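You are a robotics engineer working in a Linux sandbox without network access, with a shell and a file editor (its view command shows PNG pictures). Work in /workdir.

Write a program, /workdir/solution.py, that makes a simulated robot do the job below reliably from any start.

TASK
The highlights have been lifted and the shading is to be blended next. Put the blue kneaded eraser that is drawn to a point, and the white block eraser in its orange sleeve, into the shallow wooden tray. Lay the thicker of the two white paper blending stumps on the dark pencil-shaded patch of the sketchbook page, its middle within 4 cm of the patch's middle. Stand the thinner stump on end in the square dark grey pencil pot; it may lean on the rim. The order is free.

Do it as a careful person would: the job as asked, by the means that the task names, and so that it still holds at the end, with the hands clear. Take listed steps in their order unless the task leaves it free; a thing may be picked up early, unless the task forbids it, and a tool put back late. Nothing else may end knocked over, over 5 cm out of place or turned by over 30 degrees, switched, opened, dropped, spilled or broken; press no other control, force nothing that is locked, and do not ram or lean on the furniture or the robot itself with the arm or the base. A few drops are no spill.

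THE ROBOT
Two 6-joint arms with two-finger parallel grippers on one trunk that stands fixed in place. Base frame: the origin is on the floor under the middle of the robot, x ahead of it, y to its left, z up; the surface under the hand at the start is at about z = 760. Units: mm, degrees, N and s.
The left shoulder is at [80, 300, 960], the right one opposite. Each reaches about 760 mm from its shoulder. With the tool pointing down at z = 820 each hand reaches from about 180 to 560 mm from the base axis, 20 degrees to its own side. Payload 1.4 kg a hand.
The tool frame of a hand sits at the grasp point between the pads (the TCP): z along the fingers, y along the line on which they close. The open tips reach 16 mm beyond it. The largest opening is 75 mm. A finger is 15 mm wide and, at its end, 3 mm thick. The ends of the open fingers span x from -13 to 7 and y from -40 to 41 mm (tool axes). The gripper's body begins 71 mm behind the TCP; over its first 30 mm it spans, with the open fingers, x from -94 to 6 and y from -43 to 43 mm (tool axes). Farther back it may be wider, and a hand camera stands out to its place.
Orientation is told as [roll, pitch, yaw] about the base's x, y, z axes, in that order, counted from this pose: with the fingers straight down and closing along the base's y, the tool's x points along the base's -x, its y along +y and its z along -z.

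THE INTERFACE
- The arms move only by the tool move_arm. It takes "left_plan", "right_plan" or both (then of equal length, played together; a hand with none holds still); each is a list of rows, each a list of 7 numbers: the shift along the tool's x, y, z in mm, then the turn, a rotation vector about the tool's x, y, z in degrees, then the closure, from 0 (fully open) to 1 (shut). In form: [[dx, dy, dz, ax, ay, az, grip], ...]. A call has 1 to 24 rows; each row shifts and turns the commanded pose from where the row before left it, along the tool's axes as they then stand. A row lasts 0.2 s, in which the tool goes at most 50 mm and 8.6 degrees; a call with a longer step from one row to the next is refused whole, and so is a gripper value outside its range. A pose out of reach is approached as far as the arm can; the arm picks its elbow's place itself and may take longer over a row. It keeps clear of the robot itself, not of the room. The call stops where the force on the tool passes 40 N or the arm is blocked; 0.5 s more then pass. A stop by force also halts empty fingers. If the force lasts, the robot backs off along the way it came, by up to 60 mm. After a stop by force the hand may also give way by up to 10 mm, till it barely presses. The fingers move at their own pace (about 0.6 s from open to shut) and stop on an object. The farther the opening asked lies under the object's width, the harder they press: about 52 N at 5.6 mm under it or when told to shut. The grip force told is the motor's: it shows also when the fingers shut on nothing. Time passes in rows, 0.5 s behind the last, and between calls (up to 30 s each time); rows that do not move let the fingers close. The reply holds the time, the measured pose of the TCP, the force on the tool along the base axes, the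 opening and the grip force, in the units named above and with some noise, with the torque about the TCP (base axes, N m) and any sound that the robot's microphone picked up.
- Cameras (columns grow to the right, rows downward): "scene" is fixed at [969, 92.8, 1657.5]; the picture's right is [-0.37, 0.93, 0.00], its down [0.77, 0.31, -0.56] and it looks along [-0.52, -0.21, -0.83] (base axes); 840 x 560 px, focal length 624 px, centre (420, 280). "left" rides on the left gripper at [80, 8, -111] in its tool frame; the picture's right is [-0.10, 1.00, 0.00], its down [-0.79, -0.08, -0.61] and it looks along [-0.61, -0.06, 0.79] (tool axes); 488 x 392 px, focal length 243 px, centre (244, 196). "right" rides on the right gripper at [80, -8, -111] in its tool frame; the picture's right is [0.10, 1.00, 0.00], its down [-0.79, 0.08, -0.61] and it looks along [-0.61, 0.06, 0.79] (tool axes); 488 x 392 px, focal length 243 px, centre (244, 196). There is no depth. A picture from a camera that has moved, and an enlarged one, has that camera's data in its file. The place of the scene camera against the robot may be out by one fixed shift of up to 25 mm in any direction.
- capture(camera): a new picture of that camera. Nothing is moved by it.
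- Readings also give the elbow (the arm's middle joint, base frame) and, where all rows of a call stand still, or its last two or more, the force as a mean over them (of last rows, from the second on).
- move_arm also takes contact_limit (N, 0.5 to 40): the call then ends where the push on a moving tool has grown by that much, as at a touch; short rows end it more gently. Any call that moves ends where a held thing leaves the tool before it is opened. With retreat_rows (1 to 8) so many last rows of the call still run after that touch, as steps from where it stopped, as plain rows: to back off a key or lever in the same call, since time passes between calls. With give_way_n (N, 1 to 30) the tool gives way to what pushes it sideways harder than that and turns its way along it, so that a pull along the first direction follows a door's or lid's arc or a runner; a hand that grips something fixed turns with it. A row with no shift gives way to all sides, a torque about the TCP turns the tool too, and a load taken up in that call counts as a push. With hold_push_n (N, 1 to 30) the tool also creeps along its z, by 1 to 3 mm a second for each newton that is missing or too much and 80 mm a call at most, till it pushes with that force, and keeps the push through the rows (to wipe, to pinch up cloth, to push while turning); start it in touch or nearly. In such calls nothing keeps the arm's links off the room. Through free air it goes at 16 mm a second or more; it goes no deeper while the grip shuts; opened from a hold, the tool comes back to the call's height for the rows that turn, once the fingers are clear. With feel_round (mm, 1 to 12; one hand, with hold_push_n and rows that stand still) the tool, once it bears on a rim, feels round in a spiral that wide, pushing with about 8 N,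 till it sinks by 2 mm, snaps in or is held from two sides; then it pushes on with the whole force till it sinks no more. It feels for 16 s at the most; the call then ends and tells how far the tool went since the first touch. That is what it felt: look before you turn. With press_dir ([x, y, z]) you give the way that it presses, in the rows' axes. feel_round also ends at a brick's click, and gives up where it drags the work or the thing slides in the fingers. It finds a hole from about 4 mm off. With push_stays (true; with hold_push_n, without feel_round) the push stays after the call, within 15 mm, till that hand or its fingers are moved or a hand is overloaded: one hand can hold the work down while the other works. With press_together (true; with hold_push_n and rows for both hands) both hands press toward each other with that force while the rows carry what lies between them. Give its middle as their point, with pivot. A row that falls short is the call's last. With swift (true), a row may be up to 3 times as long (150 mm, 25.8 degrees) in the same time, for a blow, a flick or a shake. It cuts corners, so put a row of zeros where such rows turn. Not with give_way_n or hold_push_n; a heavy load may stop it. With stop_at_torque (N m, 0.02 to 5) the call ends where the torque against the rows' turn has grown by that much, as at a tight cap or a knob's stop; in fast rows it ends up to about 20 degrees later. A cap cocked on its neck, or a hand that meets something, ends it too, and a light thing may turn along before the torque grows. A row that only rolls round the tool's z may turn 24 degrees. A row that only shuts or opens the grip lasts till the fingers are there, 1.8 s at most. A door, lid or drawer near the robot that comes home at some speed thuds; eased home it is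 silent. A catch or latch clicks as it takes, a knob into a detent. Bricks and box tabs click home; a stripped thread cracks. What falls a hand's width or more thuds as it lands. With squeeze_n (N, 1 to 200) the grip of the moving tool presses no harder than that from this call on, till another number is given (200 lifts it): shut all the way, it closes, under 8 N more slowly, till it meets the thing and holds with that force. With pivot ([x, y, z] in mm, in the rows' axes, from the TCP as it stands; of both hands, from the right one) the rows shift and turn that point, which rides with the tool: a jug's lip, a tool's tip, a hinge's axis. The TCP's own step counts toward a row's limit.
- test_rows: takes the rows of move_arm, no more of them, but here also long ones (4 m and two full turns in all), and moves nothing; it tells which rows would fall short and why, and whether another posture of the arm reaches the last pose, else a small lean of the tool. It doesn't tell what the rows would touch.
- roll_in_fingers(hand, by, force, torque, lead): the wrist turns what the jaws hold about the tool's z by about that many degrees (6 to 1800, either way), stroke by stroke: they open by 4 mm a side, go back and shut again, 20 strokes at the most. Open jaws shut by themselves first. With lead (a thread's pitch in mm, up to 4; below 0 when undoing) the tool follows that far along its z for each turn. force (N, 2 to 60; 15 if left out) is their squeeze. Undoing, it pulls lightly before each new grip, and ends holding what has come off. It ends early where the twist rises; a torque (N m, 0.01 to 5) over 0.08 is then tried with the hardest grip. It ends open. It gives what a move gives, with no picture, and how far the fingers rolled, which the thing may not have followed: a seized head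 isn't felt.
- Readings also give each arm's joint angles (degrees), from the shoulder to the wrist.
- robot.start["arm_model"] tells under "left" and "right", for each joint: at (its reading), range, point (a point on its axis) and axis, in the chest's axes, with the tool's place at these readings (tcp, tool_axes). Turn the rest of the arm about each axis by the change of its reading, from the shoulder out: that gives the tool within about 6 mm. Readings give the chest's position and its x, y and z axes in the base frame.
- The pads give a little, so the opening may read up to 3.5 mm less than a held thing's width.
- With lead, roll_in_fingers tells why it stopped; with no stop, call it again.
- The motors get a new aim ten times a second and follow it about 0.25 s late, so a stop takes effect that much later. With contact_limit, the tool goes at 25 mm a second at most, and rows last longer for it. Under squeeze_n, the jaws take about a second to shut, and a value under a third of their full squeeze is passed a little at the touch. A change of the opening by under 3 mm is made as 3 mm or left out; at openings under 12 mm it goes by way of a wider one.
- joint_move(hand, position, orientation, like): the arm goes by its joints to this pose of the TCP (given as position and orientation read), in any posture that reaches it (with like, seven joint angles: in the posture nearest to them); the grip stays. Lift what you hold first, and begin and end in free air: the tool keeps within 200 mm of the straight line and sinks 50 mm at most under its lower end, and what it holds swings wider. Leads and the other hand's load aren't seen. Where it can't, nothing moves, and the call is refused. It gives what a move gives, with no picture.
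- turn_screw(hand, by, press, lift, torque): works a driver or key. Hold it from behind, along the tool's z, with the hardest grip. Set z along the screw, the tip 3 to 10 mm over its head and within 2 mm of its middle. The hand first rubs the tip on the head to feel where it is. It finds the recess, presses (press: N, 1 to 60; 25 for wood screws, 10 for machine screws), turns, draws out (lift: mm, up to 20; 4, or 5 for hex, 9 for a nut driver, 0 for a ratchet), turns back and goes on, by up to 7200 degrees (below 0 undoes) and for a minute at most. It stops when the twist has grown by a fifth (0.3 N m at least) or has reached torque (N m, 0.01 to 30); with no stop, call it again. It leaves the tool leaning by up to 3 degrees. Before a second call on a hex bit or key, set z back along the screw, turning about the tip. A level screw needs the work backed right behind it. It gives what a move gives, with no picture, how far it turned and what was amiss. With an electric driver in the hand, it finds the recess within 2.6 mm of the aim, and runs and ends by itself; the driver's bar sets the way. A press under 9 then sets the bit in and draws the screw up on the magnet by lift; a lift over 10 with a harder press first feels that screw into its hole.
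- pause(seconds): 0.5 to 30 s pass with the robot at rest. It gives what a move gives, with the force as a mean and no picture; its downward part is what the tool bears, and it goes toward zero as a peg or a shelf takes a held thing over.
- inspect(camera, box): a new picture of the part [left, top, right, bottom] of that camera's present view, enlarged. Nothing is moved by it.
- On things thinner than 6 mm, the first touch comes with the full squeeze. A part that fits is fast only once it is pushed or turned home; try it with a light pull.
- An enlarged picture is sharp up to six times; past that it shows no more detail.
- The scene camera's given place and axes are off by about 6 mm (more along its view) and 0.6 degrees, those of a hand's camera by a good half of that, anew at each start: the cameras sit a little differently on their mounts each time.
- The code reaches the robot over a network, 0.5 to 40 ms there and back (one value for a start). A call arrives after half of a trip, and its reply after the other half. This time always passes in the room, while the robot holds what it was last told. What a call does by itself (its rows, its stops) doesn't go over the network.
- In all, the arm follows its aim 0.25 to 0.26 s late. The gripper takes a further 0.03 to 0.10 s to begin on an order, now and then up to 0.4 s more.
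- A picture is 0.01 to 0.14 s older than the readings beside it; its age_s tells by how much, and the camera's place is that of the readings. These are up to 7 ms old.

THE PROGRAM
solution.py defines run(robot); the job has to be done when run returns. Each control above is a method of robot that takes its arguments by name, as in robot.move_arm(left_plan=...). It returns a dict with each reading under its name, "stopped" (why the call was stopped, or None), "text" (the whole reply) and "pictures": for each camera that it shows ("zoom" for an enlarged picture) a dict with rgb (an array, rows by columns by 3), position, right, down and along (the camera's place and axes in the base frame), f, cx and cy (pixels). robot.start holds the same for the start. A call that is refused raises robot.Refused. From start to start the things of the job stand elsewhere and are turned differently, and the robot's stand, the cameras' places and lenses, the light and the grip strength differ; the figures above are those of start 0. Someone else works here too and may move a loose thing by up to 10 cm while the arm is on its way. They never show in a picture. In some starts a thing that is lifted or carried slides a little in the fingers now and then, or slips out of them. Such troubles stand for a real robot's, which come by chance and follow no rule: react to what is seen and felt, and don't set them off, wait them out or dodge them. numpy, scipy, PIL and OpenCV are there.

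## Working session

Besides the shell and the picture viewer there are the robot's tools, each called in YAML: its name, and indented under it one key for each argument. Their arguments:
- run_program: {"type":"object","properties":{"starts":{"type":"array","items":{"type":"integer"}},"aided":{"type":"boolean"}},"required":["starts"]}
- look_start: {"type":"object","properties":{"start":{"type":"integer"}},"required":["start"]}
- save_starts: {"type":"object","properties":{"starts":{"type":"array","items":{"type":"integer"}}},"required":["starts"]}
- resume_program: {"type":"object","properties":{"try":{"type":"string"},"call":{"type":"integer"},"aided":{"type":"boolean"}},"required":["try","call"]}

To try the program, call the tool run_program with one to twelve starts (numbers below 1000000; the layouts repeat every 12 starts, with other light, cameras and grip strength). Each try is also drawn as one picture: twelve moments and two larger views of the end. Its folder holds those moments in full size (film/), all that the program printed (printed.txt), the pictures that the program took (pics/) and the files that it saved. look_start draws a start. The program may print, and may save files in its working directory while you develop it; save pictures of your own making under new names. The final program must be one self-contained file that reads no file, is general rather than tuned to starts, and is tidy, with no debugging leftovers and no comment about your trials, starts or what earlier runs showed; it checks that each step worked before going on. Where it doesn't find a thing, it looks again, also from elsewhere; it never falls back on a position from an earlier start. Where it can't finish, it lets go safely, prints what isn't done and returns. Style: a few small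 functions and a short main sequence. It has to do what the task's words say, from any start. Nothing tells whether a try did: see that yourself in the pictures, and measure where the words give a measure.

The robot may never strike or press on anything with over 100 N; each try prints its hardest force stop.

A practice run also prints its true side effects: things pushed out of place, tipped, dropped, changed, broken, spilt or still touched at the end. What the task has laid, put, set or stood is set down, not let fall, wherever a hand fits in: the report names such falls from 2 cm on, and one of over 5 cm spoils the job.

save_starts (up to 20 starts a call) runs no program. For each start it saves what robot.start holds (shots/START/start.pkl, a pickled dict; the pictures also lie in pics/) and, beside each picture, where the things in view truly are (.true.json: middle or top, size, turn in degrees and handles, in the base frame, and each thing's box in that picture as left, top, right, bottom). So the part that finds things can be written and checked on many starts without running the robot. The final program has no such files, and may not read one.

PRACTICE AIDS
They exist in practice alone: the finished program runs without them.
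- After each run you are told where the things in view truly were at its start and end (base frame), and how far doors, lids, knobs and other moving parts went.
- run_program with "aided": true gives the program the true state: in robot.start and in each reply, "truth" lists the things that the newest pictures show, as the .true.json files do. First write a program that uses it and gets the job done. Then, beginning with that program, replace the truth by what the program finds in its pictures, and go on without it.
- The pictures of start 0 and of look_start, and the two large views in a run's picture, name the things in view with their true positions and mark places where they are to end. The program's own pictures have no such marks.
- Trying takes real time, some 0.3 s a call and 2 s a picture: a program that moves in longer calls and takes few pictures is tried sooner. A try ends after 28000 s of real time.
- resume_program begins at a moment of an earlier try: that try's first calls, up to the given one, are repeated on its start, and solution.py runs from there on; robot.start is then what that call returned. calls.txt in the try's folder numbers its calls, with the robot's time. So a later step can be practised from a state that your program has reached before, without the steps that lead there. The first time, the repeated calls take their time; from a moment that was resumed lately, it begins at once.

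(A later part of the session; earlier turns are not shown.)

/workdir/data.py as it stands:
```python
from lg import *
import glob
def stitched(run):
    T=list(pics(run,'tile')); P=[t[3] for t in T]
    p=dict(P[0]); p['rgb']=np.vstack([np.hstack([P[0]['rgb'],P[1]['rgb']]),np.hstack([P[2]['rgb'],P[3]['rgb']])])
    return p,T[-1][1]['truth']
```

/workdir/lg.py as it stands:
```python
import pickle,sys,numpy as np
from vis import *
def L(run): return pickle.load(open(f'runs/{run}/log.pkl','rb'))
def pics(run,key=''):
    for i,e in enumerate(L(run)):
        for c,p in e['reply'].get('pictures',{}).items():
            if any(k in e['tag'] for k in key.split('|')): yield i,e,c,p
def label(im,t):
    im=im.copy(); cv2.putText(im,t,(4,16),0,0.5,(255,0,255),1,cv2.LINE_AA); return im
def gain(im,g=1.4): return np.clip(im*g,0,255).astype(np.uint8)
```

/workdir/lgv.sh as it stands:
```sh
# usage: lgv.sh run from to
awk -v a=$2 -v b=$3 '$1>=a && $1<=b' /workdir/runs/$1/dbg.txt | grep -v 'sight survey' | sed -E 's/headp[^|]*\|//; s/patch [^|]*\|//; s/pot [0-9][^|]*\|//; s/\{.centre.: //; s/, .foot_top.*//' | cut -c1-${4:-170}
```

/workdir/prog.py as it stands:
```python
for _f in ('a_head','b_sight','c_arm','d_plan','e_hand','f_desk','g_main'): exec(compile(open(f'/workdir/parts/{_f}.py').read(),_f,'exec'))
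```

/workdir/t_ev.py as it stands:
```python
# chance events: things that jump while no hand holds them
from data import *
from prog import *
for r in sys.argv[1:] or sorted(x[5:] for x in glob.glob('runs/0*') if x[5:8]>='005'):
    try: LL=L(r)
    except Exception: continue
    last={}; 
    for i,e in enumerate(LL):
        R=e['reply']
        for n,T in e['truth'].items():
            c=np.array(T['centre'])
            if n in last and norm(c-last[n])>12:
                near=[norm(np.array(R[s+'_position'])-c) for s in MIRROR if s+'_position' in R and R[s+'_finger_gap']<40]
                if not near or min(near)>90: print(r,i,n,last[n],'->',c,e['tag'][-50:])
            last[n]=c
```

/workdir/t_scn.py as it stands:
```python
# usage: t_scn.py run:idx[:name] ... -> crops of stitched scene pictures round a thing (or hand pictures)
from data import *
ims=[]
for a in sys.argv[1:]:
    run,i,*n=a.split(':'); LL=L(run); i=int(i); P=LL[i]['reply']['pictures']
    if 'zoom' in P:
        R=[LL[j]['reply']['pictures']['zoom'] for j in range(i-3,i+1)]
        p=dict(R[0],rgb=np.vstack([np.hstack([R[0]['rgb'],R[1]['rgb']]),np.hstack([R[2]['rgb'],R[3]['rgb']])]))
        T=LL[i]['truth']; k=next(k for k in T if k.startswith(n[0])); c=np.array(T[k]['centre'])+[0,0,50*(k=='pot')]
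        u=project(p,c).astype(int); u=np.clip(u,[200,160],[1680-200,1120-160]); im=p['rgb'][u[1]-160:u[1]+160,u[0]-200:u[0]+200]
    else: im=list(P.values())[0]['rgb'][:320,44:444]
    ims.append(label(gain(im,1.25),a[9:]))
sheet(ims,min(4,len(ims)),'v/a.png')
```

run_program:
  starts: [54,64]
  aided: true

```text
start 54: the program ran to its end; ended at 305 s after 218 calls; force stops 0; side effects: none; picture: runs/020_start54/film.png
truly, at the start (base frame, mm): pointed kneaded eraser middle [384.0, -145.0, 772.0]; wooden tool tray middle [404.0, 52.0, 769.0], turned 176.0 degrees; white block eraser middle [443.0, 251.0, 766.0], turned -96.0 degrees; thick blending stump middle [460.0, -270.0, 771.0], turned -180.0 degrees; sketchbook middle [499.0, -264.0, 763.0], turned 179.0 degrees; thin blending stump middle [530.0, 212.0, 764.0], turned -88.0 degrees; pencil pot middle [594.0, 79.0, 809.0], turned 168.0 degrees; phone volume key middle [477.0, -188.0, 771.0], slid to -0.0 (shut 0.0, open 1.0); thin paper sheet middle [555.0, -260.0, 765.0], its own corners [[709.0, -54.0, 764.0], [432.0, -35.0, 765.0], [401.0, -472.0, 765.0], [680.0, -464.0, 765.0]], 100% lying open; mobile phone middle [516.0, -149.0, 771.0], turned 179.0 degrees; plain wooden pencil middle [724.0, -389.0, 763.0], turned 85.0 degrees; yellow pencil middle [680.0, -548.0, 764.0], turned -108.0 degrees; dark green pencil middle [701.0, -535.0, 764.0], turned -102.0 degrees; round kneaded eraser middle [779.0, -346.0, 769.0]; clear wrapper middle [783.0, -352.0, 761.0], its own corners [[802.0, -336.0, 760.0], [764.0, -327.0, 760.0], [765.0, -369.0, 761.0], [806.0, -373.0, 762.0]], 100% lying open; sketchbook cover middle [482.0, -694.0, 763.0], turned to 0.0 degrees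 (shut 180.0, open 0.0)
truly, at the end (base frame, mm): pointed kneaded eraser middle [359.0, 60.0, 771.0]; wooden tool tray middle [406.0, 54.0, 769.0], turned 176.0 degrees; white block eraser middle [443.0, 56.0, 770.0], turned -49.0 degrees; thick blending stump middle [379.0, -152.0, 771.0], turned -100.0 degrees; sketchbook middle [499.0, -264.0, 763.0], turned 179.0 degrees; thin blending stump middle [627.0, 100.0, 828.0], turned -141.0 degrees; pencil pot middle [594.0, 79.0, 809.0], turned 168.0 degrees; sketchbook cover middle [482.0, -694.0, 763.0], turned to -0.0 degrees (shut 180.0, open 0.0)
truly, parts that move: phone volume key slides from 0 (shut) to 1 (open) mm: -0 at the start, -0 to -0 on the way, -0 at the end; sketchbook cover turns from 180 (shut) to 0 (open) degrees: 0 at the start, 0 to 0 on the way, -0 at the end; plain ear cup turns from 0 (shut) to 95 (open) degrees: 0 at the start, 0 to 0 on the way, 0 at the end; keyed ear cup turns from 0 (shut) to 95 (open) degrees: 0 at the start, 0 to 0 on the way, 0 at the end; phone power key slides from 0 (shut) to 1 (open) mm: -0 at the start, -0 to -0 on the way, -0 at the end; headphones power key slides from 0 (shut) to 1 (open) mm: -0 at the start, -0 to -0 on the way, -0 at the end
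The kneaded eraser is at the tray.
The block eraser is at the tray.
The thick stump is at the patch.
The thin stump is at the pot.

start 64: the program ran to its end; ended at 759 s after 490 calls; force stops 0; side effects: none; picture: runs/020_start64/film.png
truly, at the start (base frame, mm): pointed kneaded eraser middle [613.0, 102.0, 773.0]; wooden tool tray middle [462.0, -117.0, 769.0], turned 82.0 degrees; white block eraser middle [330.0, -84.0, 766.0], turned -16.0 degrees; thick blending stump middle [685.0, -25.0, 771.0], turned 178.0 degrees; sketchbook middle [724.0, -20.0, 763.0], turned 177.0 degrees; thin blending stump middle [223.0, -17.0, 764.0], turned 106.0 degrees; pencil pot middle [439.0, 175.0, 809.0], turned -91.0 degrees; plain ear cup middle [580.0, 299.0, 801.0], turned to 0.0 degrees (shut 0.0, open 95.0); folding headphones middle [618.0, 312.0, 784.0], turned -90.0 degrees; keyed ear cup middle [672.0, 321.0, 800.0], turned to 0.0 degrees (shut 0.0, open 95.0); sketchbook cover middle [693.0, -450.0, 755.0], turned to -2.0 degrees (shut 180.0, open 0.0); mobile phone middle [745.0, 94.0, 771.0], turned 177.0 degrees; eraser case lid middle [697.0, 580.0, 787.0], turned to -0.0 degrees (shut 0.0, open 120.0); eraser case middle [700.0, 580.0, 773.0], turned -90.0 degrees
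truly, at the end (base frame, mm): pointed kneaded eraser middle [467.0, -156.0, 773.0]; wooden tool tray middle [463.0, -117.0, 769.0], turned 82.0 degrees; white block eraser middle [471.0, -75.0, 770.0], turned -67.0 degrees; thick blending stump middle [620.0, 103.0, 771.0], turned -154.0 degrees; sketchbook middle [725.0, -21.0, 763.0], turned 177.0 degrees; thin blending stump middle [480.0, 152.0, 825.0], turned 122.0 degrees; pencil pot middle [449.0, 168.0, 809.0], turned -80.0 degrees; orange pencil middle [400.0, 900.0, 764.0], turned -90.0 degrees
truly, parts that move: plain ear cup turns from 0 (shut) to 95 (open) degrees: 0 at the start, 0 to 0 on the way, 0 at the end; keyed ear cup turns from 0 (shut) to 95 (open) degrees: 0 at the start, 0 to 0 on the way, 0 at the end; sketchbook cover turns from 180 (shut) to 0 (open) degrees: -2 at the start, -2 to -2 on the way, -2 at the end; eraser case lid turns from 0 (shut) to 120 (open) degrees: -0 at the start, -0 to -0 on the way, -0 at the end; headphones power key slides from 0 (shut) to 1 (open) mm: -0 at the start, -0 to -0 on the way, -0 at the end; phone volume key slides from 0 (shut) to 1 (open) mm: -0 at the start, -0 to -0 on the way, -0 at the end; phone power key slides from 0 (shut) to 1 (open) mm: -0 at the start, -0 to -0 on the way, -0 at the end
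Setback with the kneaded eraser: a pose is out of reach
Setback with the kneaded eraser: the fingers did not close on the kneaded eraser
Setback with the kneaded eraser: stopped in row 6 (left hand): the held thing left the tool; the commanded pose is now the measured one
Setback with the kneaded eraser: it slipped from the fingers
Setback with the thick stump: a pose is out of reach
The kneaded eraser is at the tray.
The block eraser is at the tray.
The thick stump is at the patch.
The thin stump is at the pot.
```

```bash
cd /workdir && python t_ev.py 020_start64; grep -vE "sight survey| end " runs/020_start64/dbg.txt | sed -E 's/\{.centre.*//; s/headp[^|]*\|//; s/tray [^|]*\|patch [^|]*\|pot [^|]*\|//; s/transfer.transfer.//' | cut -c1-150
```

```text
6 survey [0. 0.] [] knead 1.00 (-1,-19,0)|block 0.88 (7,-18,-1)|thick 0.94 (-1,20,-1)|thin  0.78 (-16,8,2)
6 plan kneaded eraser left -4 180 30 0 
9  recog knead 1.00 (12,-3,0) 0.0
10 SETBACK a pose is out of reach
16 survey [11. 20.] [] knead 0.85 (12,-1,0)|block 0.90 (12,3,-0)|thick 0.93 (-12,0,-1)|thin  0.77 (-1,-8,3)
16 plan kneaded eraser left -4 180 40 0 
19  recog knead 1.00 (14,-5,0) 0.0
23  sight pick knead 1.00 (7,-4,0)
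26  sight pick knead 1.00 (5,-6,0)
29  sight pick knead 1.00 (6,-7,0)
35  touch [ 2. -1. 14.] 47.9
45  touch [ 2. -1. -6.] 47.9
47 SETBACK the fingers did not close on the kneaded eraser
56 survey [12. 19.] [] block 0.90 (13,3,-1)|thick 0.94 (-11,1,-2)|thin  0.77 (-0,-9,2)
60 plan kneaded eraser left -4 0 40 -12 
62  recog knead 1.00 (-10,5,0) 0.0
66  sight pick knead 1.00 (-3,4,0)
69  sight pick knead 0.99 (-1,6,0)
72  sight pick knead 1.00 (0,6,0)
79  touch [ 0. -1.  9.] 47.6
88  touch [ 1. -0. -0.] 47.6
91 STOP stopped in row 6 (left hand): the held thing left the tool; the commanded pose is now the measured one pick/rise/reach/follow/play
91 SETBACK stopped in row 6 (left hand): the held thing left the tool; the commanded pose is now the measured one
101 survey [12. 19.] [] block 0.90 (13,3,-1)|thick 0.94 (-12,1,-1)|thin  0.76 (-1,-9,2)
101 plan block eraser right 0 180 0 0 
104  recog block 1.00 (-8,11,0) 0.0
108  sight pick block 1.00 (-10,12,-0)
111  sight pick block 1.00 (-11,11,0)
114  sight pick block 1.00 (-11,9,-0)
124  touch [-1. -1.  0.] 45.4
127  gap 20.7
129  recog tray 0.77 (19,1,3) 0.0
141  touch [-0.  0.  6.] 20.7
150 survey [ 3. 26.] ['block'] knead 1.00 (7,7,0)|block 1.00 (-6,2,-3)|thick 0.94 (-3,-5,-1)|thin  0.76 (9,-2,2)
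150 plan thick stump right 50 0 40 6 
153  recog thick 0.86 (-25,-11,4) 8.0
153 plan thick stump right 50 0 46 6 
155  recog thick 0.79 (-28,-9,4) 8.0
159  sight pick thick 0.65 (-20,-5,5)
162  sight pick None
165  sight pick thick 0.61 (-37,-13,6)
170  touch [-1. -1.  9.] 35.6
180  touch [ 2.  1. -2.] 35.6
183  gap 10.6
185  recog patch 0.67 [611. 110.] 85 8.0
189 MOVED kneaded eraser [-1.  4.  1.] lay/set_down/touch_down/reach/follow/play
190 MOVED kneaded eraser [-1.  6.  0.] lay/set_down/touch_down/reach/follow/play
196  touch [ 2.  0. 18.] 10.6
205 survey [ 5. 32.] ['block', 'thick'] knead 1.00 (13,9,0)|block 1.00 (-10,6,-2)|thick 0.89 (-16,-5,-1)|thin  0.75 (13,-6,2)
205 plan thin stump left -42 0 0 0 
208  recog thin  1.00 (-8,-2,-2) 0.0
212  sight pick thin  0.73 (-5,1,-2)
215  sight pick thin  0.77 (-6,3,-2)
218  sight pick thin  0.77 (-7,4,-1)
227  touch [ 0. -0.  1.] 31.9
230  gap 6.7
236  sight hover_over_pot pot 0.82 (-13,9,-2)
236  foot None [452. 186. 917.] 
242  foot None [448. 188. 879.] 
254  touch [1. 0. 5.] 6.7
255 MOVED pot [4. 0. 3.] stand/touch_along/lower_to/reach/follow/play
257 MOVED pot [ 4. -5. -3.] stand/touch_along/touch_down/reach/follow/play
262  touch [ 1. -0. -0.] 6.7
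272 survey [ 7. 31.] ['block', 'thick', 'thin '] knead 1.00 (14,7,0)|block 1.00 (-8,8,-2)|thick 0.87 (-15,-2,-1)
272 plan kneaded eraser left -4 180 40 0 
275  recog knead 0.93 (9,-10,0) 0.0
275 plan kneaded eraser left -4 180 40 -6 
277  recog knead 0.96 (8,-7,0) 0.0
281  sight pick knead 0.95 (4,-7,0)
284  sight pick knead 1.00 (-1,-7,0)
287  sight pick knead 0.95 (2,-6,0)
293  touch [-1.  1.  7.] 47.9
302  touch [ 1.  1. -3.] 47.9
302 MOVED thick stump [-4.  6.  0.] pick/shut/set_gap/play
305 SETBACK it slipped from the fingers
315 survey [ 9. 25.] ['block', 'thick', 'thin '] knead 0.85 (15,2,0)|block 1.00 (-2,7,-3)|thick 0.94 (-13,-3,-1)
315 plan kneaded eraser left -4 180 30 -6 RELAY
318  recog knead 0.99 (10,-9,0) 0.0
318 plan kneaded eraser left -4 180 20 -12 RELAY
320  recog knead 0.99 (7,-6,0) 0.0
324  sight pick knead 1.00 (6,-5,0)
327  sight pick knead 1.00 (-0,-6,0)
330  sight pick knead 0.99 (-2,-7,0)
342  touch [ 7. -4.  4.] 46.8
354  touch [ 3. -1. -3.] 49.6
354 MOVED thick stump [-6.  8.  0.] pick/shut/set_gap/play
357  gap 17.1
371  touch [-0.  0.  2.] 17.1
380 survey [ 9. 25.] ['block', 'thin '] knead 1.00 (14,-1,0)|block 1.00 (-2,7,-3)|thick 0.93 (-12,-1,-2)
380 plan kneaded eraser right -4 180 0 0 
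383  recog knead 1.00 (6,9,0) 0.0
387  sight pick knead 1.00 (5,10,0)
390  sight pick knead 1.00 (4,11,0)
393  sight pick knead 1.00 (3,10,0)
403  touch [ 1. -3. -0.] 48.7
406  gap 19.9
408  recog tray 0.73 (5,-3,1) 0.0
422  touch [ 2. -1.  2.] 9.8
431 survey [ 3. 29.] ['block', 'knead', 'thin '] knead 0.99 (7,5,0)|block 1.00 (-8,4,-3)|thick 0.92 (-10,-7,-1)
431 plan thick stump left -20 180 30 0 
434  recog thick 0.96 (-11,4,1) 0.0
435 SETBACK a pose is out of reach
441 survey [ 7. 28.] ['block', 'knead', 'thick', 'thin '] knead 0.99 (9,2,0)|block 1.00 (-6,8,-3)|thick 0.79 (-13,-4,-1)
441 plan thick stump left 0 180 40 0 
444  recog thick 0.92 (-13,3,2) 0.0
448  sight pick thick 0.71 (-12,6,0)
451  sight pick thick 0.81 (-10,6,-1)
454  sight pick thick 0.67 (-10,5,2)
460  touch [ 1. -1. 10.] 36.1
469  touch [ 3. -1. -1.] 36.1
472  gap 10.6
474  recog patch 0.85 [612.  97.] 86 0.0
481  touch [-0. -1. 26.] 10.6
490 survey [ 7. 22.] ['block', 'knead', 'thick', 'thin '] knead 0.99 (4,-2,0)|block 1.00 (-0,6,-3)|thick 0.91 (-8,-2,0)
```

```bash
cd /workdir && for r in 011_start28 015_start40 016_start40 017_start52 019_start4; do echo == $r; awk '/plan kneaded/{p=1} /survey \[/{if(p)exit} p' runs/$r/dbg.txt | grep -v "sight survey" | cut -c1-60 | tr '\n' '|'; echo; done; python - <<'EOF'
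from data import *
LL=L('020_start64')
for i in list(range(29,50))+list(range(72,93)):
    e=LL[i]; R=e['reply']
    if 'left_position' in R: print(i,e['tag'].split('transfer/')[-1].split('/reach')[0].split('/follow')[0][:34].ljust(34),R['left_position'],R['left_orientation'],R['left_finger_gap'],[round(x) for x in R['left_force']],e['truth']['kneaded eraser']['centre'])
EOF
```

```text
== 011_start28
6 plan kneaded eraser left -4 180 30 0 |9  sight check knead 1.00 (-18,3,0)|9 plan kneaded eraser left -4 0 40 0 |11  sight check knead 0.80 (23,-1,0)|11 plan kneaded eraser left -4 180 40 0 |13  sight check knead 0.79 (-21,2,0)|13 plan kneaded eraser left -4 0 40 0 |15  sight check knead 0.90 (24,-5,0)|15 SETBACK the kneaded eraser does not stay within reach|
== 015_start40
6 plan kneaded eraser left -4 180 40 0 |9  recog knead 1.00 (-9,-2,0) 16.0|9  sight check knead 0.74 (-15,2,0)|13  sight pick knead 0.96 (-15,-1,0)|16  sight pick knead 0.80 (-23,-2,0)|27  touch [ 1. -0. -7.] 47.9|34  touch [ 2. -1. -0.] 47.9|37  gap 20.5|39  recog tray 0.58 (-3,7,-0) 0.0|39  sight check None|48  touch [ 1. -2.  9.] 15.8|
== 016_start40
6 plan kneaded eraser left -4 180 40 0 |9  recog knead 1.00 (5,-1,0) 8.0|13  sight pick knead 1.00 (-2,-2,0)|16  sight pick knead 1.00 (-7,-4,0)|24  touch [2. 0. 1.] 47.9|27  gap 21.1|29  recog tray 0.69 (-4,8,-0) 0.0|38  touch [ 1. -2.  9.] 15.5|
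== 017_start52
6 plan kneaded eraser left -4 180 30 0 |9  recog knead 1.00 (-1,-4,0) 8.0|13  sight pick knead 1.00 (-4,-8,0)|16  sight pick knead 1.00 (-9,-9,0)|21  touch [ 0. -0. -1.] 48.0|24  gap 17.5|26  recog tray 0.75 (-3,1,-5) 0.0|37  touch [ 2. -1.  5.] 13.9|
== 019_start4
6 plan kneaded eraser left -4 180 30 0 |9  recog knead 1.00 (18,-8,0) 0.0|9 plan kneaded eraser left -4 180 40 0 |11  recog knead 0.99 (23,-10,0) 0.0|11 FAULT goal tray [-47.  -8.] -3|15  sight pick knead 0.98 (16,-8,0)|18  sight pick knead 1.00 (19,-10,0)|24  touch [ 2. -1.  9.] 48.1|31  touch [ 2.  0. -1.] 48.1|34  gap 21.2|36  recog tray 0.70 (2,-2,-1) 0.0|45  touch [ 3. -2. 10.] 16.6|
30 pick/touch_along/touch_down        [609.2, 90.6, 807.1] [-0.4, -40.0, 29.7] 47.9 [-8, 6, 1] [613.0, 102.0, 773.0]
31 pick/touch_along/touch_down        [608.3, 89.9, 801.5] [0.0, -40.0, 29.7] 47.9 [6, -4, 0] [613.0, 102.0, 773.0]
32 pick/touch_along/touch_down        [605.3, 91.4, 791.7] [0.6, -39.6, 29.0] 47.9 [3, -1, 1] [613.0, 102.0, 773.0]
33 pick/touch_along/touch_down        [609.7, 89.4, 792.6] [-0.7, -40.3, 29.9] 47.9 [-6, 3, 0] [613.0, 102.0, 773.0]
34 pick/touch_along/touch_down        [609.2, 90.1, 790.2] [-0.1, -40.0, 29.6] 47.9 [-1, 1, 1] [613.0, 102.0, 773.0]
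35 pick/touch_along/touch_down        [610.5, 90.1, 792.3] [-0.2, -40.1, 29.7] 47.9 [-8, 3, 0] [613.0, 102.0, 773.0]
36 pick/touch_along/rise              [612.1, 89.4, 804.5] [-0.3, -40.2, 29.7] 47.9 [8, -5, -1] [613.0, 102.0, 773.0]
37 pick/touch_along/lower_to          [576.6, 79.7, 805.9] [0.4, -39.7, 28.9] 47.9 [8, -5, 0] [613.0, 102.0, 773.0]
38 pick/touch_along/lower_to          [580.4, 78.4, 804.5] [-0.7, -40.2, 30.2] 47.9 [-7, 4, 1] [613.0, 102.0, 773.0]
39 pick/touch_along/touch_down        [579.6, 79.9, 798.3] [0.4, -39.9, 29.1] 47.9 [-6, 4, 1] [613.0, 102.0, 773.0]
40 pick/touch_along/touch_down        [579.3, 79.1, 792.6] [0.4, -39.9, 29.4] 47.9 [-7, 4, 2] [613.0, 102.0, 773.0]
41 pick/touch_along/touch_down        [581.2, 79.8, 788.7] [0.0, -39.9, 29.7] 47.9 [-2, -1, 2] [613.0, 102.0, 773.0]
42 pick/touch_along/touch_down        [581.4, 78.1, 786.8] [-0.4, -40.2, 29.7] 47.9 [1, -1, 2] [613.0, 102.0, 773.0]
43 pick/touch_along/touch_down        [581.3, 78.1, 786.3] [-0.4, -40.4, 29.7] 47.9 [-9, 7, 2] [613.0, 102.0, 773.0]
44 pick/touch_along/touch_down        [581.6, 79.0, 786.4] [-0.2, -40.3, 29.7] 47.9 [-6, 5, 2] [613.0, 102.0, 773.0]
45 pick/touch_along/touch_down        [582.9, 78.5, 786.6] [-0.1, -40.4, 29.6] 47.9 [-6, 3, 2] [613.0, 102.0, 773.0]
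46 pick/shut/set_gap/play:kneaded era [584.1, 78.0, 786.8] [-0.2, -40.4, 29.8] 0.3 [-2, 1, 2] [614.0, 102.0, 772.0]
47 pick/shut/set_gap/play:kneaded era [584.1, 78.0, 786.8] [-0.2, -40.4, 29.8] 0.3 [-2, 1, 1] [614.0, 102.0, 772.0]
48 back_off/let_go/set_gap/play:knead [583.8, 79.4, 786.8] [0.1, -40.4, 29.7] 8.4 [-2, 1, 2] [614.0, 102.0, 773.0]
49 back_off/let_go/set_gap/play:knead [582.9, 82.9, 787.4] [1.5, -40.9, 28.6] 27.4 [4, -3, 3] [615.0, 102.0, 772.0]
73 pick/touch_along/touch_down        [607.9, 95.7, 801.8] [-14.9, -38.8, 41.9] 47.6 [2, 0, 1] [615.0, 102.0, 773.0]
74 pick/touch_along/touch_down        [609.8, 94.9, 800.0] [-15.5, -38.9, 42.7] 47.6 [3, -2, 1] [615.0, 102.0, 773.0]
75 pick/touch_along/touch_down        [610.3, 94.5, 796.4] [-15.6, -39.0, 42.5] 47.6 [-3, 3, 2] [615.0, 102.0, 773.0]
76 pick/touch_along/touch_down        [610.5, 94.0, 793.3] [-15.7, -39.0, 42.6] 47.6 [1, 1, 1] [615.0, 102.0, 773.0]
77 pick/touch_along/touch_down        [610.6, 94.4, 791.9] [-15.8, -39.1, 42.7] 47.6 [-2, 2, 3] [615.0, 102.0, 772.0]
78 pick/touch_along/touch_down        [610.4, 94.1, 791.8] [-15.8, -39.2, 42.7] 47.6 [-3, 2, 3] [615.0, 102.0, 773.0]
79 pick/touch_along/touch_down        [610.4, 93.9, 792.2] [-15.8, -39.2, 42.7] 47.6 [-3, 2, 2] [615.0, 102.0, 773.0]
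80 pick/touch_along/rise              [607.7, 95.1, 795.2] [-14.9, -39.0, 42.2] 47.6 [-1, 0, -2] [615.0, 102.0, 774.0]
81 pick/touch_along/lower_to          [592.3, 85.9, 808.7] [-15.5, -38.8, 42.6] 47.6 [4, -2, -2] [615.0, 102.0, 773.0]
82 pick/touch_along/lower_to          [592.3, 87.2, 800.8] [-15.2, -38.8, 42.5] 47.6 [-4, 2, 2] [615.0, 102.0, 773.0]
83 pick/touch_along/touch_down        [590.8, 86.7, 794.3] [-14.6, -38.6, 42.0] 47.6 [-2, 2, 2] [615.0, 102.0, 773.0]
84 pick/touch_along/touch_down        [596.9, 85.0, 795.2] [-16.8, -39.5, 43.2] 47.6 [-4, 2, 2] [615.0, 102.0, 773.0]
85 pick/touch_along/touch_down        [593.7, 87.0, 791.7] [-15.6, -39.0, 42.8] 47.6 [-10, 6, 2] [615.0, 102.0, 773.0]
86 pick/touch_along/touch_down        [593.4, 85.7, 791.4] [-15.4, -39.0, 42.4] 47.6 [-3, 2, 2] [615.0, 102.0, 773.0]
87 pick/touch_along/touch_down        [594.0, 85.6, 791.8] [-15.7, -39.1, 42.6] 47.6 [0, 0, 3] [615.0, 102.0, 773.0]
88 pick/touch_along/touch_down        [594.4, 85.9, 791.8] [-15.7, -39.1, 42.7] 47.6 [-6, 3, 2] [615.0, 102.0, 773.0]
89 pick/shut/set_gap/play:kneaded era [594.5, 85.7, 791.9] [-15.9, -39.1, 42.7] 12.9 [-1, 0, 1] [616.0, 101.0, 772.0]
90 pick/shut/set_gap/play:kneaded era [594.5, 85.7, 791.9] [-15.9, -39.1, 42.7] 12.9 [0, 0, 0] [616.0, 101.0, 772.0]
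91 pick/rise                          [593.4, 87.5, 822.3] [-14.9, -38.9, 42.1] 0.0 [0, 0, 0] [609.0, 103.0, 772.0]
92 back_off/set_gap/play:kneaded eras [593.4, 87.5, 822.4] [-14.9, -38.9, 42.1] 0.0 [0, 0, 0] [609.0, 103.0, 772.0]
```

```bash
cd /workdir && python t_scn.py 020_start64:19 020_start64:29 020_start64:62 020_start64:72 020_start64:287 020_start64:330 020_start64:242:pot 020_start64:236:pot
```

```text
(no output)
```

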